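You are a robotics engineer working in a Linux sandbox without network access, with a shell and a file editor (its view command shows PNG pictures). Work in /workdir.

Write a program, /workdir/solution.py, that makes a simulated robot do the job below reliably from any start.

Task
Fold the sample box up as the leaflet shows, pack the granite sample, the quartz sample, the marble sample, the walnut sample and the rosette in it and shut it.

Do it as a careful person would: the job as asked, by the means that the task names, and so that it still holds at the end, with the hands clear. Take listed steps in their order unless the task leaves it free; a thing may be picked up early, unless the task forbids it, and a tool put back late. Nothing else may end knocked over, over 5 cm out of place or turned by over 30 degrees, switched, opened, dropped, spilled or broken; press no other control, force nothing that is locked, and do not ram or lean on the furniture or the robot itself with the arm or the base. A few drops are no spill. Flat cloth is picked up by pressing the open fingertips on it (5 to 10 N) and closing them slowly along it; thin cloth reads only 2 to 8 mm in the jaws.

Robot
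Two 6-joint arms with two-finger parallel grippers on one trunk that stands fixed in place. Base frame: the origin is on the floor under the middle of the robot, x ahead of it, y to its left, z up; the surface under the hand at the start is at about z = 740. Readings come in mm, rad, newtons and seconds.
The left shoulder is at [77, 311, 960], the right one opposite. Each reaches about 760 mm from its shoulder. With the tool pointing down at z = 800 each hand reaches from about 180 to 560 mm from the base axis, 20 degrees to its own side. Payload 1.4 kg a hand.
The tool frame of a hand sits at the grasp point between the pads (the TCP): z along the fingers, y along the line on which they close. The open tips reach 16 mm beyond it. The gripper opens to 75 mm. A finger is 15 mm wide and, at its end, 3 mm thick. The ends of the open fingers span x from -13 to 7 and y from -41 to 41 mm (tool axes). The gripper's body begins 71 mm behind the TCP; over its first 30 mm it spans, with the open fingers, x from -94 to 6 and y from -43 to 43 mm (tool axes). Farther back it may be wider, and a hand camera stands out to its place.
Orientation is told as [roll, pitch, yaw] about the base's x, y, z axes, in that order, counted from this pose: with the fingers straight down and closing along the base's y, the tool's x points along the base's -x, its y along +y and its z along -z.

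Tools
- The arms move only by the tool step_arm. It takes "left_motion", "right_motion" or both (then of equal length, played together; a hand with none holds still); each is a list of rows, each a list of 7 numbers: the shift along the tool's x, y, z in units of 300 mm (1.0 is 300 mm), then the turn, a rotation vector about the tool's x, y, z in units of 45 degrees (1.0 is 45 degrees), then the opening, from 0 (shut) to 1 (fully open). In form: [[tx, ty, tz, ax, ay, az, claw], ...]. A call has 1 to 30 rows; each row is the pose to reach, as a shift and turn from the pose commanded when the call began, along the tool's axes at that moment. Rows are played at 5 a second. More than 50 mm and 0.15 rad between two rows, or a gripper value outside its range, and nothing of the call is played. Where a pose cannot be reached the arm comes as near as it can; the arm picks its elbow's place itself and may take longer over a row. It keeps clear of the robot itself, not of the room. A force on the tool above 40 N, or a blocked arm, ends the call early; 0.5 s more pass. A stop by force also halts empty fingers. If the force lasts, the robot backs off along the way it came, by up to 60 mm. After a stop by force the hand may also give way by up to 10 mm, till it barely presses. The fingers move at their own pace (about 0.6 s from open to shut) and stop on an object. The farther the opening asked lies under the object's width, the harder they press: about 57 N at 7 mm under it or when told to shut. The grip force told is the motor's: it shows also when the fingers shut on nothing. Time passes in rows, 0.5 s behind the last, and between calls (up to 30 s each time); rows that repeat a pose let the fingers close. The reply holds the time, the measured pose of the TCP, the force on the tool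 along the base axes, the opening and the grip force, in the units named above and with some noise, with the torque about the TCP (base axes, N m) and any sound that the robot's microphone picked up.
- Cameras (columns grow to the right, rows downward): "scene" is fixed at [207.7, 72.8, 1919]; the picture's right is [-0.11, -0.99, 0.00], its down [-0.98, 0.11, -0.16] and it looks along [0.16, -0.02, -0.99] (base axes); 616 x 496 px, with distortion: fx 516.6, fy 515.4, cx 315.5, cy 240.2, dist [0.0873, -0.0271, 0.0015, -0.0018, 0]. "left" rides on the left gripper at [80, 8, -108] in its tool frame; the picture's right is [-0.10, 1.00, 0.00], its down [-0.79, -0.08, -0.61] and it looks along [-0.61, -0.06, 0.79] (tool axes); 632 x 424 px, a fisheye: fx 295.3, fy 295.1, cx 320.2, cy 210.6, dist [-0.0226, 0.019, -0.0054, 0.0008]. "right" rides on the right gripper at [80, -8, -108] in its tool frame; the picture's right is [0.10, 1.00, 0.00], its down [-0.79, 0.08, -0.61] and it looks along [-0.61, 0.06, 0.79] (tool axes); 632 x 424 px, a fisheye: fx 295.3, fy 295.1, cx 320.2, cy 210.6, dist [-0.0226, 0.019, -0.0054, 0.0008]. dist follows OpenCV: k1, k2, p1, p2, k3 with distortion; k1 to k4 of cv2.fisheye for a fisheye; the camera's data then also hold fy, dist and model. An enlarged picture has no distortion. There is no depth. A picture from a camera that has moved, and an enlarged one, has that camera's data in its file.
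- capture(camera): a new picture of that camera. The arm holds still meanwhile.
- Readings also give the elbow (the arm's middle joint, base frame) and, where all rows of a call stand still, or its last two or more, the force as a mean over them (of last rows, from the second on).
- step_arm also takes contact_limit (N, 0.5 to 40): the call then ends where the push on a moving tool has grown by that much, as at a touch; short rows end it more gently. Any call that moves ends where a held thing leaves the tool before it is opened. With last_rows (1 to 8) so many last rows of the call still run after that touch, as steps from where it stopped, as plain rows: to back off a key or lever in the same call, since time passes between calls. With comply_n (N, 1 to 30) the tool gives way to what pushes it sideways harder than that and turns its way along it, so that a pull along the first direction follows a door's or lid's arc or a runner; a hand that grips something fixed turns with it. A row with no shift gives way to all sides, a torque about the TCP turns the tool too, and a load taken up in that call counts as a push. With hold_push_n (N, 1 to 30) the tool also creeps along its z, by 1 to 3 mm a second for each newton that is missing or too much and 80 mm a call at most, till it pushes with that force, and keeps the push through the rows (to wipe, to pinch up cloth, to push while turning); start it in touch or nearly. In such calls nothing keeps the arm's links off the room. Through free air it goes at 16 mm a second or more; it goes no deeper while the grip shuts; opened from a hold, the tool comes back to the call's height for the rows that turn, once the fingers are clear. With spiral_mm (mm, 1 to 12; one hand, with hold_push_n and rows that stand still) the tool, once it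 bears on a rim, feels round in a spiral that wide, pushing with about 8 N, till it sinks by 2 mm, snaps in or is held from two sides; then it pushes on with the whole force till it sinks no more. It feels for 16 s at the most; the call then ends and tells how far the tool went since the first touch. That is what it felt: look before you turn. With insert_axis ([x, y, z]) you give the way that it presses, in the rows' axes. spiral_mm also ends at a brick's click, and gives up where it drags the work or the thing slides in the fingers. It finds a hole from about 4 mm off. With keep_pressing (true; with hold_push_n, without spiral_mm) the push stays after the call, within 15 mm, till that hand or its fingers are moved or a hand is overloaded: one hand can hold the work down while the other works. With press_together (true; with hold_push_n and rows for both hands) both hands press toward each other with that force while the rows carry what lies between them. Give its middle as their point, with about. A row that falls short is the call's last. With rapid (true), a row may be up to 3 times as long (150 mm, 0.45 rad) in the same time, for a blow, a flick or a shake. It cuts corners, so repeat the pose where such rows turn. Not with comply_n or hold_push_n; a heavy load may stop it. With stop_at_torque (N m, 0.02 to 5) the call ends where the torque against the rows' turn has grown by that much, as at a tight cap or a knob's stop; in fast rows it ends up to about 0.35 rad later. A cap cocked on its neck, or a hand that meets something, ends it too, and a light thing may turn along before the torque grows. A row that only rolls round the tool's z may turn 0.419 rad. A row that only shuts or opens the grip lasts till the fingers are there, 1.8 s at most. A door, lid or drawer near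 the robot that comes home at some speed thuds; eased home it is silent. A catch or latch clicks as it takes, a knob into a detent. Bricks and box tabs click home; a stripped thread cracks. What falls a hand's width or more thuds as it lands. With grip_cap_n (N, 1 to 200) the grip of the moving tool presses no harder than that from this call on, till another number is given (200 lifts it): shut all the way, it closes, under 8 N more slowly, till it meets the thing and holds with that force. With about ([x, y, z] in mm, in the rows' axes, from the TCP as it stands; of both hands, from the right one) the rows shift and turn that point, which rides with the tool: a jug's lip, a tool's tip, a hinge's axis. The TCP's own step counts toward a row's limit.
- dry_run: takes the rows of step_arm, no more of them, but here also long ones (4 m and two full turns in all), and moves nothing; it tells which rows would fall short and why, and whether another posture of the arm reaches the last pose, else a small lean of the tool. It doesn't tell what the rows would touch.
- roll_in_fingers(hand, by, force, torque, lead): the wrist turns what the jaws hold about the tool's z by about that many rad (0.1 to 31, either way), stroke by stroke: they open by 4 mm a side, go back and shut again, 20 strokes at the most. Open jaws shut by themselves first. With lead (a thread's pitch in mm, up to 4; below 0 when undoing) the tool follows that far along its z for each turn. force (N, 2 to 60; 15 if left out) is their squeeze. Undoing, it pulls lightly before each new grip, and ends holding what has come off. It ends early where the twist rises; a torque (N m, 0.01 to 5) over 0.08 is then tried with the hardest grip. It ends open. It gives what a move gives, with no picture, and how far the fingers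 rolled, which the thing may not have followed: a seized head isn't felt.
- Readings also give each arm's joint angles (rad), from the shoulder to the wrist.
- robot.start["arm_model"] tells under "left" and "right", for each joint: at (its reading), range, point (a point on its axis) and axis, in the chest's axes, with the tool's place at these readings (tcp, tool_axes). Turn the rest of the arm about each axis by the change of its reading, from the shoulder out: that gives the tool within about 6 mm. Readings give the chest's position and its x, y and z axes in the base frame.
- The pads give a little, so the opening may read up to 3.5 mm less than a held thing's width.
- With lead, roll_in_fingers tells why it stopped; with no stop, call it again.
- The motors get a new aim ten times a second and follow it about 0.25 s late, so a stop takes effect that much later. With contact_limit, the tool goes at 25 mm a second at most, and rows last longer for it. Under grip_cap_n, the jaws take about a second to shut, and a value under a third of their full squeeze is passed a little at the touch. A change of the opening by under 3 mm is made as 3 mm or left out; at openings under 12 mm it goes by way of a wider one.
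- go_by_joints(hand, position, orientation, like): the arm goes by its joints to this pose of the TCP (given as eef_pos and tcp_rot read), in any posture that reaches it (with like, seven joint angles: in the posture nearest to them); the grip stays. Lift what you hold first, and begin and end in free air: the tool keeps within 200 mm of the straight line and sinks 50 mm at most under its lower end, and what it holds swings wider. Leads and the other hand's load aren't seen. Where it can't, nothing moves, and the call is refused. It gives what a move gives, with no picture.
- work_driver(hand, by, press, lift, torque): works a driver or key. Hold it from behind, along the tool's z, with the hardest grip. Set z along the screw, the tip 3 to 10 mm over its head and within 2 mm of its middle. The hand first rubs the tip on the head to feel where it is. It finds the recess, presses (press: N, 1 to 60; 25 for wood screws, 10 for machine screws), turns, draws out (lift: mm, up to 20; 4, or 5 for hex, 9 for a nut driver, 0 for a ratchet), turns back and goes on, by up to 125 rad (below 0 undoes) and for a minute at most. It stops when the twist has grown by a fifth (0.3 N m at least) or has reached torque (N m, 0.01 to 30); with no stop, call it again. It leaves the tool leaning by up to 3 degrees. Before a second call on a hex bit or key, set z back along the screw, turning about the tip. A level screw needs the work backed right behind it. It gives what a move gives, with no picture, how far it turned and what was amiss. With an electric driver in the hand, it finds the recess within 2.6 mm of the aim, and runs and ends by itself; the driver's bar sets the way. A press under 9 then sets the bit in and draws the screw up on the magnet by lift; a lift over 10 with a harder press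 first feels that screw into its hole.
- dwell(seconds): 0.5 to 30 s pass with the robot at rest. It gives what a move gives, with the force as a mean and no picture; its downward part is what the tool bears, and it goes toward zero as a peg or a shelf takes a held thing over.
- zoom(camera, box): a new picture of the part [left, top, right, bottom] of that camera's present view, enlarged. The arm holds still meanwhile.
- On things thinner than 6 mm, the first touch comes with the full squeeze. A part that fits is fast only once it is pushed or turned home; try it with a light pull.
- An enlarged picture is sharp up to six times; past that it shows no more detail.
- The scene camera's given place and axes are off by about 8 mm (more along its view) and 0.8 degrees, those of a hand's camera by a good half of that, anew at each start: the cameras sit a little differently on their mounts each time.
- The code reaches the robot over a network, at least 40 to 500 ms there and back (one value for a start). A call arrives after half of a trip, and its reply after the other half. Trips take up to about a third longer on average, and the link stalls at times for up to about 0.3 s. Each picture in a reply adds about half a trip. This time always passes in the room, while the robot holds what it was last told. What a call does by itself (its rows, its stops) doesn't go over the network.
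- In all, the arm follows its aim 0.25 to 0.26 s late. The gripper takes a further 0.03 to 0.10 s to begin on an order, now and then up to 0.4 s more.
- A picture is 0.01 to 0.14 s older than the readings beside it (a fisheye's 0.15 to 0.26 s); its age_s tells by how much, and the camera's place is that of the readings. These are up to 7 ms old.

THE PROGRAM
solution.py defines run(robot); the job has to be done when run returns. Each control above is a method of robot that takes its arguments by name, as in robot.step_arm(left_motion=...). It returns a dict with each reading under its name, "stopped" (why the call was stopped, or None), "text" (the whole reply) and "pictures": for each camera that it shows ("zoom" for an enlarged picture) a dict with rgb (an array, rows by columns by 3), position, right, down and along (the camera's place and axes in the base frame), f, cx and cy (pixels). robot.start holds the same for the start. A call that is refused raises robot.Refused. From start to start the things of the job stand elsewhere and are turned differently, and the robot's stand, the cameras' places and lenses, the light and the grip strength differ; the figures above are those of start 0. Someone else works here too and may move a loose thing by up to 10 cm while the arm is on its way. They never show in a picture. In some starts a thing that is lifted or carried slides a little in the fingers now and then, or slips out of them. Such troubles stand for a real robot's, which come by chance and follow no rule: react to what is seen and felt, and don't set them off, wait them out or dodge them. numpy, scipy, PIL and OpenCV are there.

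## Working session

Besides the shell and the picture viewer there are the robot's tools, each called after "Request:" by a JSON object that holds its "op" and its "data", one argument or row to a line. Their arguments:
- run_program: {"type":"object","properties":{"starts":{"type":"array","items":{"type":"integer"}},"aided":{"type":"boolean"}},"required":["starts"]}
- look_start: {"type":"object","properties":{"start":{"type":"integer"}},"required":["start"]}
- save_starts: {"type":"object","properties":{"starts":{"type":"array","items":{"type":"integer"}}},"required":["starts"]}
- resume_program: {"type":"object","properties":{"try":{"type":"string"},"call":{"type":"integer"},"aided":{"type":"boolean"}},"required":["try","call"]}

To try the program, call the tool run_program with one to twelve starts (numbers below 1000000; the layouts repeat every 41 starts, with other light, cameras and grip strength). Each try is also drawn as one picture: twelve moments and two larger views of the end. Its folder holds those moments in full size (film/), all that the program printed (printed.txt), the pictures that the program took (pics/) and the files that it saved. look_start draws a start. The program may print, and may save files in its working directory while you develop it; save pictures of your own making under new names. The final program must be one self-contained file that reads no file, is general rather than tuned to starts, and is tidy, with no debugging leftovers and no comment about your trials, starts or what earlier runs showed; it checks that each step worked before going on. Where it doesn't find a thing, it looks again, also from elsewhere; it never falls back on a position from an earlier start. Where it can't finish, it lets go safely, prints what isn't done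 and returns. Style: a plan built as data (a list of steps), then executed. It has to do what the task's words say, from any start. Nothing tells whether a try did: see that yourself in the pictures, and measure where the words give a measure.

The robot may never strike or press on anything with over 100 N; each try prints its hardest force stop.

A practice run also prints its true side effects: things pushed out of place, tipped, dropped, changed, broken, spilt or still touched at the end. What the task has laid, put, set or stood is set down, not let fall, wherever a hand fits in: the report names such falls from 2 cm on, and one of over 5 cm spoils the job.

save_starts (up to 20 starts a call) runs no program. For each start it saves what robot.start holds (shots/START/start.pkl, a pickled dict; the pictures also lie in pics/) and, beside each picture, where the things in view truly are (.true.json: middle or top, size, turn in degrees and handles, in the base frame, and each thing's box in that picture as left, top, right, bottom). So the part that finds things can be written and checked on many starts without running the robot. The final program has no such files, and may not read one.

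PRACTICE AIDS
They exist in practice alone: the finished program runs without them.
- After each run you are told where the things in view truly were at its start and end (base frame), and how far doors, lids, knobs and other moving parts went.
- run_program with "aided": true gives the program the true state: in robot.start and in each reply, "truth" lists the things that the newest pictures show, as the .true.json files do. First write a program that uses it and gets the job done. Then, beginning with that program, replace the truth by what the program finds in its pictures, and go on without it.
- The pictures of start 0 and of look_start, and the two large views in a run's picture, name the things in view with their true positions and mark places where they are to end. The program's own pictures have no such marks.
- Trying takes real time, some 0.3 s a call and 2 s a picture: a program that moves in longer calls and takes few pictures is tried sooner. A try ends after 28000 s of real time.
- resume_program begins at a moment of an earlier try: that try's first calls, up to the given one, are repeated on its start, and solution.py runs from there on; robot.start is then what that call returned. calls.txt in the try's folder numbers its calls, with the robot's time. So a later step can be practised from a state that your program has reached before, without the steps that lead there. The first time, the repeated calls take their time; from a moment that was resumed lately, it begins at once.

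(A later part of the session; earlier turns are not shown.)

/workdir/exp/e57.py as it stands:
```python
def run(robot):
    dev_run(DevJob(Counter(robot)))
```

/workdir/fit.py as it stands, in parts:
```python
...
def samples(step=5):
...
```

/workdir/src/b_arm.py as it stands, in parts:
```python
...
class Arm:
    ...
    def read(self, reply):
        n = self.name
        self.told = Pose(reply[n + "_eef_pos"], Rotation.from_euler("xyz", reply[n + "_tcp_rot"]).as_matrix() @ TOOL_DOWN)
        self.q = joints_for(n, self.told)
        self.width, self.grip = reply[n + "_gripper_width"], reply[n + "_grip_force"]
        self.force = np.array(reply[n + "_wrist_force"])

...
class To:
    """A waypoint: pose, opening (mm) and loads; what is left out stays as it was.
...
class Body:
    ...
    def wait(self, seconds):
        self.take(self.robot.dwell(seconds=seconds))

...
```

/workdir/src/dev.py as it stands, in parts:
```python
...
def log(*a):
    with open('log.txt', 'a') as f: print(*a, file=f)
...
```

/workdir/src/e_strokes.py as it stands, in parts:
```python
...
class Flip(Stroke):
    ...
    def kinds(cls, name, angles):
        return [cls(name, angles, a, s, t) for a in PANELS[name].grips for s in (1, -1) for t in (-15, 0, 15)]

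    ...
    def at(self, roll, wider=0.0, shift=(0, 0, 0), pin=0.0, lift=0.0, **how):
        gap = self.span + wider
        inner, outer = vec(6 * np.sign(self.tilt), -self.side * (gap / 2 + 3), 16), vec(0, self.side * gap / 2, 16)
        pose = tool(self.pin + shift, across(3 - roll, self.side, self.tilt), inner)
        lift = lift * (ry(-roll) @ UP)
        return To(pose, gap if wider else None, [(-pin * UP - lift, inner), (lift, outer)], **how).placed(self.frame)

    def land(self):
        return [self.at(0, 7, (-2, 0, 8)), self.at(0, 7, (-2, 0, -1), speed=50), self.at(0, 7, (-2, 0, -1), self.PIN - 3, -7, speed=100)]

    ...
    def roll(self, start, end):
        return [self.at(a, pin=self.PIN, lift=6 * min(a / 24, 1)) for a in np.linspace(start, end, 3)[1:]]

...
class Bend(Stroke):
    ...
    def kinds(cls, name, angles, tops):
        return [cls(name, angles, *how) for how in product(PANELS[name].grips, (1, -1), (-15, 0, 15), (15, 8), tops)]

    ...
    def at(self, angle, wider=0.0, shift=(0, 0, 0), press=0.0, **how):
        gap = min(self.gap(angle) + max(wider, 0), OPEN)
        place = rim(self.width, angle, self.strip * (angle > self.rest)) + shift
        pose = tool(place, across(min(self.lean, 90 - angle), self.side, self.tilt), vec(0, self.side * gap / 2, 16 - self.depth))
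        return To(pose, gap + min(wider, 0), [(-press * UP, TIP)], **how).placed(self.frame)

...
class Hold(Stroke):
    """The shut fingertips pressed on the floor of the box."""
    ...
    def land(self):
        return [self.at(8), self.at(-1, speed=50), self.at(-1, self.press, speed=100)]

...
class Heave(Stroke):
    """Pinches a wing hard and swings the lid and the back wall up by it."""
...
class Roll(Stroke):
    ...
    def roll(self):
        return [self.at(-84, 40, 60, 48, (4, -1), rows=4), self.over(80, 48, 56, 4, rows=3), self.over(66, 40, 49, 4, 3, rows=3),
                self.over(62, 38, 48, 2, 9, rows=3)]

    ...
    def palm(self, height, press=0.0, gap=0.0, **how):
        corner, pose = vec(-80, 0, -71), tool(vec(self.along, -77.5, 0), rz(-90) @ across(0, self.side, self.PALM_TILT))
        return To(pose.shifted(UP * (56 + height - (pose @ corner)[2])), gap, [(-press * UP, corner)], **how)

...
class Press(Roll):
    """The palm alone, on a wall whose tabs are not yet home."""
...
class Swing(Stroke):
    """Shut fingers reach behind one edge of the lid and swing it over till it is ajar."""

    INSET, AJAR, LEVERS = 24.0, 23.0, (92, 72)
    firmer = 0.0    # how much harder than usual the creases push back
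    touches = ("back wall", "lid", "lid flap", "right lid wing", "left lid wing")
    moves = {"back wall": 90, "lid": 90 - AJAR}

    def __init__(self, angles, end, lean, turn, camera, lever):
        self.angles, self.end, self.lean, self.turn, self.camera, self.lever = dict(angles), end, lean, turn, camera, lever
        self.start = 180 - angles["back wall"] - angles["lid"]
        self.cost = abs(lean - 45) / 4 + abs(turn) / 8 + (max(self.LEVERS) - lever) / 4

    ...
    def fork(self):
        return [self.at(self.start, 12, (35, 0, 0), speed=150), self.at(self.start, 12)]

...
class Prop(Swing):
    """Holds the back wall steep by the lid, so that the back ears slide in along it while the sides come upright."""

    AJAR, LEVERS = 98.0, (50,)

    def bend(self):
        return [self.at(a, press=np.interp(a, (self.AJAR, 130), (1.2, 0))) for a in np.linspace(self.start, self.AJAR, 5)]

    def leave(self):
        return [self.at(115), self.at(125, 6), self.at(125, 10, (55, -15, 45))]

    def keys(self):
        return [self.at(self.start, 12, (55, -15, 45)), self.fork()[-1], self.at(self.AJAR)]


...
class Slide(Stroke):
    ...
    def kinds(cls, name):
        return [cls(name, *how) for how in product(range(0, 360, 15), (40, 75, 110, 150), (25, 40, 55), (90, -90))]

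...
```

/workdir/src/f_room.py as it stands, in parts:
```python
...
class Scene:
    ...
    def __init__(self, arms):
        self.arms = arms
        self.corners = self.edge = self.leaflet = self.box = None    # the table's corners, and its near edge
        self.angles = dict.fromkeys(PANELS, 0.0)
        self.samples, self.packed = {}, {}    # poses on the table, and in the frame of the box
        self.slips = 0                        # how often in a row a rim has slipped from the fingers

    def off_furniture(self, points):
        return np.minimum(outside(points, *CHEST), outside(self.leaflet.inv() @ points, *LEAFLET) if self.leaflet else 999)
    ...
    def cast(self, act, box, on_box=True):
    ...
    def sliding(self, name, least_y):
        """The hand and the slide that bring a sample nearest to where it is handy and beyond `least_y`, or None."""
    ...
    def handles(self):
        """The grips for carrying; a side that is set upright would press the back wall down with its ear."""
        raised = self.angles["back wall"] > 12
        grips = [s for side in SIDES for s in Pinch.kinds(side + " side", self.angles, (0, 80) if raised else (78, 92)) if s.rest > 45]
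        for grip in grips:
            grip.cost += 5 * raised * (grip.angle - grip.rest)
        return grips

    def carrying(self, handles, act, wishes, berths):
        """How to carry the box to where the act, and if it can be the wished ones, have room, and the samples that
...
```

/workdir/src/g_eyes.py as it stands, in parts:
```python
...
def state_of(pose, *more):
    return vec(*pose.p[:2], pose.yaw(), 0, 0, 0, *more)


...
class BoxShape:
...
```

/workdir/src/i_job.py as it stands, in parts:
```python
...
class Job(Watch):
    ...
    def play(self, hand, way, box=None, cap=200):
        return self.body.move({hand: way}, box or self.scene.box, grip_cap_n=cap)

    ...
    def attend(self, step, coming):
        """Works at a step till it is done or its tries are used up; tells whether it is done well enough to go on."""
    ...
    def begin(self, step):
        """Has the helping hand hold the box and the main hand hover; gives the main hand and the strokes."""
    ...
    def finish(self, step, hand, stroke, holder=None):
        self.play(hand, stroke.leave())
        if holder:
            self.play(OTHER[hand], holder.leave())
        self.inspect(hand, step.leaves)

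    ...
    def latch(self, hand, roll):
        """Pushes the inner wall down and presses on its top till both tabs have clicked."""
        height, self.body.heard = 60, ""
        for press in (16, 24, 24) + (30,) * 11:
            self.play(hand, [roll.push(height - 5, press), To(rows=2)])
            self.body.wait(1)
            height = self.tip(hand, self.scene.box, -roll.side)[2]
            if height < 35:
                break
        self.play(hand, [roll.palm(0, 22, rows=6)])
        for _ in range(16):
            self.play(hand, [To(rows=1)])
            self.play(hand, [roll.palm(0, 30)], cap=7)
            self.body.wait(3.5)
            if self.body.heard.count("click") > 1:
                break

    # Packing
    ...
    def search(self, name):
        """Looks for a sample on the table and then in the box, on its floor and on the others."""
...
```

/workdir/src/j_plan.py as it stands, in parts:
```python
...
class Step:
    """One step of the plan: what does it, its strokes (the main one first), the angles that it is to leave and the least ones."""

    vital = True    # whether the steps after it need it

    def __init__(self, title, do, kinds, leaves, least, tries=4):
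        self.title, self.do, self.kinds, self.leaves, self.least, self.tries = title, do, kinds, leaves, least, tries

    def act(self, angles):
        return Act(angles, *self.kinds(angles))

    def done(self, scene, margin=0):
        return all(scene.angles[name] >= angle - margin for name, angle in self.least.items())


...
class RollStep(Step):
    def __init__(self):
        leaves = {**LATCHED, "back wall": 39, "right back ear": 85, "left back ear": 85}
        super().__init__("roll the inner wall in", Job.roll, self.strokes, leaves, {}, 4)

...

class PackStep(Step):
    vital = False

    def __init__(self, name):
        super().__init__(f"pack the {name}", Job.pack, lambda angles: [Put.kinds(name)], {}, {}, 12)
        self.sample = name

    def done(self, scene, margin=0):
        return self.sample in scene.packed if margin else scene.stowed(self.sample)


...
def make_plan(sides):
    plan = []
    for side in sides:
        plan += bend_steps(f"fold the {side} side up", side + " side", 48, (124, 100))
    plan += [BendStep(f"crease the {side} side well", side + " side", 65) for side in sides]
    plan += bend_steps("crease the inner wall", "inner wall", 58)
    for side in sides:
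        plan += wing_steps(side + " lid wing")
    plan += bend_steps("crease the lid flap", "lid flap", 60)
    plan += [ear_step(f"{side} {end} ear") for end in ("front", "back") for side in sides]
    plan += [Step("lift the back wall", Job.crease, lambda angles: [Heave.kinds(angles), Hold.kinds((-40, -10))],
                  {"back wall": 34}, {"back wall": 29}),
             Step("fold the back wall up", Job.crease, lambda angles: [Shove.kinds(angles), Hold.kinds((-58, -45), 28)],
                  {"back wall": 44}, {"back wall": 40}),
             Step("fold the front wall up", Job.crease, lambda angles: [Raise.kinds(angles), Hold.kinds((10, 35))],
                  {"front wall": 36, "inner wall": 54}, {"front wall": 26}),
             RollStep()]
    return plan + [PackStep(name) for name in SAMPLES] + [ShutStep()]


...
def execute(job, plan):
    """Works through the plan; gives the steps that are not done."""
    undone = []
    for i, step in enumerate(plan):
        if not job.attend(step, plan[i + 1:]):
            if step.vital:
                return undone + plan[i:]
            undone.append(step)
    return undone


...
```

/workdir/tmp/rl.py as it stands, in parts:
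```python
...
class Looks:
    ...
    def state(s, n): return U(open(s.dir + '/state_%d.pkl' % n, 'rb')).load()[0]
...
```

```bash
cd /workdir; python3 - <<'E'
import re
def sub(f,a,b):
    s=open(f).read(); assert s.count(a)==1,(f,a,s.count(a)); open(f,'w').write(s.replace(a,b))
sub('src/e_strokes.py','(25, 40, 55), (90, -90))]','(25, 40, 55, 62), (90, -90))]')
sub('src/e_strokes.py','''    INSET, AJAR, LEVERS = 24.0, 23.0, (92, 72)
''','''    INSET, AJAR, LEVERS, BEHIND = 24.0, 23.0, (92, 72), 12.0
''')
sub('src/e_strokes.py','''        return [self.at(self.start, 12, (35, 0, 0), speed=150), self.at(self.start, 12)]''','''        return [self.at(self.start, self.BEHIND, (35, 0, 0), speed=150), self.at(self.start, self.BEHIND)]''')
sub('src/e_strokes.py','''    AJAR, LEVERS = 98.0, (50,)''','''    AJAR, LEVERS, BEHIND = 98.0, (50,), 17.0''')
sub('src/i_job.py','''        self.play(hand, [roll.palm(0, 22, rows=6)])
        for _ in range(16):
            self.play(hand, [To(rows=1)])
            self.play(hand, [roll.palm(0, 30)], cap=7)
            self.body.wait(3.5)
            if self.body.heard.count("click") > 1:
                break
''','''        self.press_home(hand, roll)

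    def press_home(self, hand, roll):
        """Squeezes the wall and presses on its top by turns, till both tabs have clicked."""
        self.play(hand, [roll.palm(0, 22, rows=6)])
        for _ in range(16):
            self.play(hand, [To(rows=1)])
            self.play(hand, [roll.palm(0, 30)], cap=7)
            self.body.wait(3.5)
            self.scene.tabs_home = self.body.heard.count("click") > 1
            if self.scene.tabs_home:
                break

    def press(self, step):
        hand, (press,) = self.begin(step)
        if not self.play(hand, press.land()):
            self.press_home(hand, press)
        self.finish(step, hand, press)
''')
sub('src/i_job.py','"""Pushes the inner wall down and presses on its top till both tabs have clicked."""','"""Pushes the inner wall down and its tabs into their slots."""')
sub('src/f_room.py','''        self.slips = 0                        # how often in a row a rim has slipped from the fingers
''','''        self.slips = 0                        # how often in a row a rim has slipped from the fingers
        self.tabs_home = False
''')
sub('src/j_plan.py','''    vital = True    # whether the steps after it need it
''','''    vital = True      # whether the steps after it need it
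    spare = False     # whether it only makes good what the steps before it may have left amiss
''')
sub('src/j_plan.py','''Job.roll, self.strokes, leaves, {}, 4)''','''Job.roll, self.strokes, leaves, {}, 6)''')
sub('src/j_plan.py','''class PackStep(Step):''','''class PressStep(Step):
    vital, spare = False, True

    def __init__(self):
        super().__init__("press the tabs home", Job.press, lambda angles: [Press.kinds(angles)], {}, {}, 4)

    def done(self, scene, margin=0):
        return scene.tabs_home


class HeaveStep(Step):
    def __init__(self, least, spare=False):
        super().__init__("lift the back wall", Job.crease, lambda angles: [Heave.kinds(angles), Hold.kinds((-40, -10))],
                         {"back wall": 34}, {"back wall": least})
        self.spare = spare


class PackStep(Step):''')
sub('src/j_plan.py','''    plan += [Step("lift the back wall", Job.crease, lambda angles: [Heave.kinds(angles), Hold.kinds((-40, -10))],
                  {"back wall": 34}, {"back wall": 29}),
''','''    plan += [HeaveStep(29),
''')
sub('src/j_plan.py','''             RollStep()]''','''             RollStep(), PressStep(), HeaveStep(22, spare=True)]''')
sub('src/j_plan.py','''job.attend(step, plan[i + 1:])''','''job.attend(step, [later for later in plan[i + 1:] if not later.spare])''')
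E
./mk.sh exp/e57.py; cd tmp; python3 - <<'E'
from rl import *
import time
L=Looks('109_start51'); job=L.state(577); sc=job.scene; sc.tabs_home=False
t=time.time(); w=sc.sliding('marble sample',-999); print(w and (w[0],w[1].length,sc.samples['marble sample'].R@w[1].way,w[1].cost), time.time()-t)
for run,n in (('109_start54',None),('109_start67',None),('109_start46',None)):
    L=Looks(run); txt=open(L.dir+'/log.txt').read()
    import re
    n=int(re.search(r'\[(\d+) t=[^\n]*step 24 ',txt)[1]); job=L.state(n); sc=job.scene; job.shape=BoxShape(sc)
    for st in (PressStep(),HeaveStep(22,True)):
        t=time.time(); act=st.act(sc.angles); c=sc.cast(act,sc.box); print(run,st.title,round(sc.angles['back wall']),c.score,c.room,c.hand,c.picks,round(time.time()-t,1))
        if c.score<9:
            legs=sc.carrying(sc.handles(),act,[],{}); 
            if legs: c=sc.cast(act,legs[-1][2][-1]); print('   ->',len(legs),state_of(legs[-1][2][-1])[:3],c.score,c.room,round(time.time()-t,1))
            else: print('   none',legs)
E
```

```text
('left', 110, array([-0.8,  0.6,  0. ]), 7.15) 0.3538672924041748
109_start54 press the tabs home 39 10.100199143291203 10.100199143291203 left [np.int64(2)] 0.0
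109_start54 lift the back wall 39 9.665643849768102 13.165643849768102 right [np.int64(14), np.int64(255)] 0.5
109_start67 press the tabs home 12 -99.0 -99.0 None () 0.0
   -> 1 [ 316.     1.2 -160.2] 22.0 22.0 3.9
109_start67 lift the back wall 12 0.6217652956492206 5.72176529564922 left [np.int64(3), np.int64(238)] 0.6
   -> 1 [ 346.    36.2 -175.2] 7.147290228658685 14.105623561992019 51.2
109_start46 press the tabs home 46 6.802753333109564 6.802753333109564 left [np.int64(1)] 0.0
   -> 1 [ 410.7  -32.5 -136.2] 22.0 22.0 3.2
109_start46 lift the back wall 46 -34.46766502848995 0.6323349715100548 right [np.int64(15), np.int64(255)] 0.8
   -> 1 [ 410.7 -137.5 -121.2] 16.356268935386773 21.314602268720108 49.9
```

```bash
cd /workdir; cp -r src old/src_114
```

```text
(no output)
```

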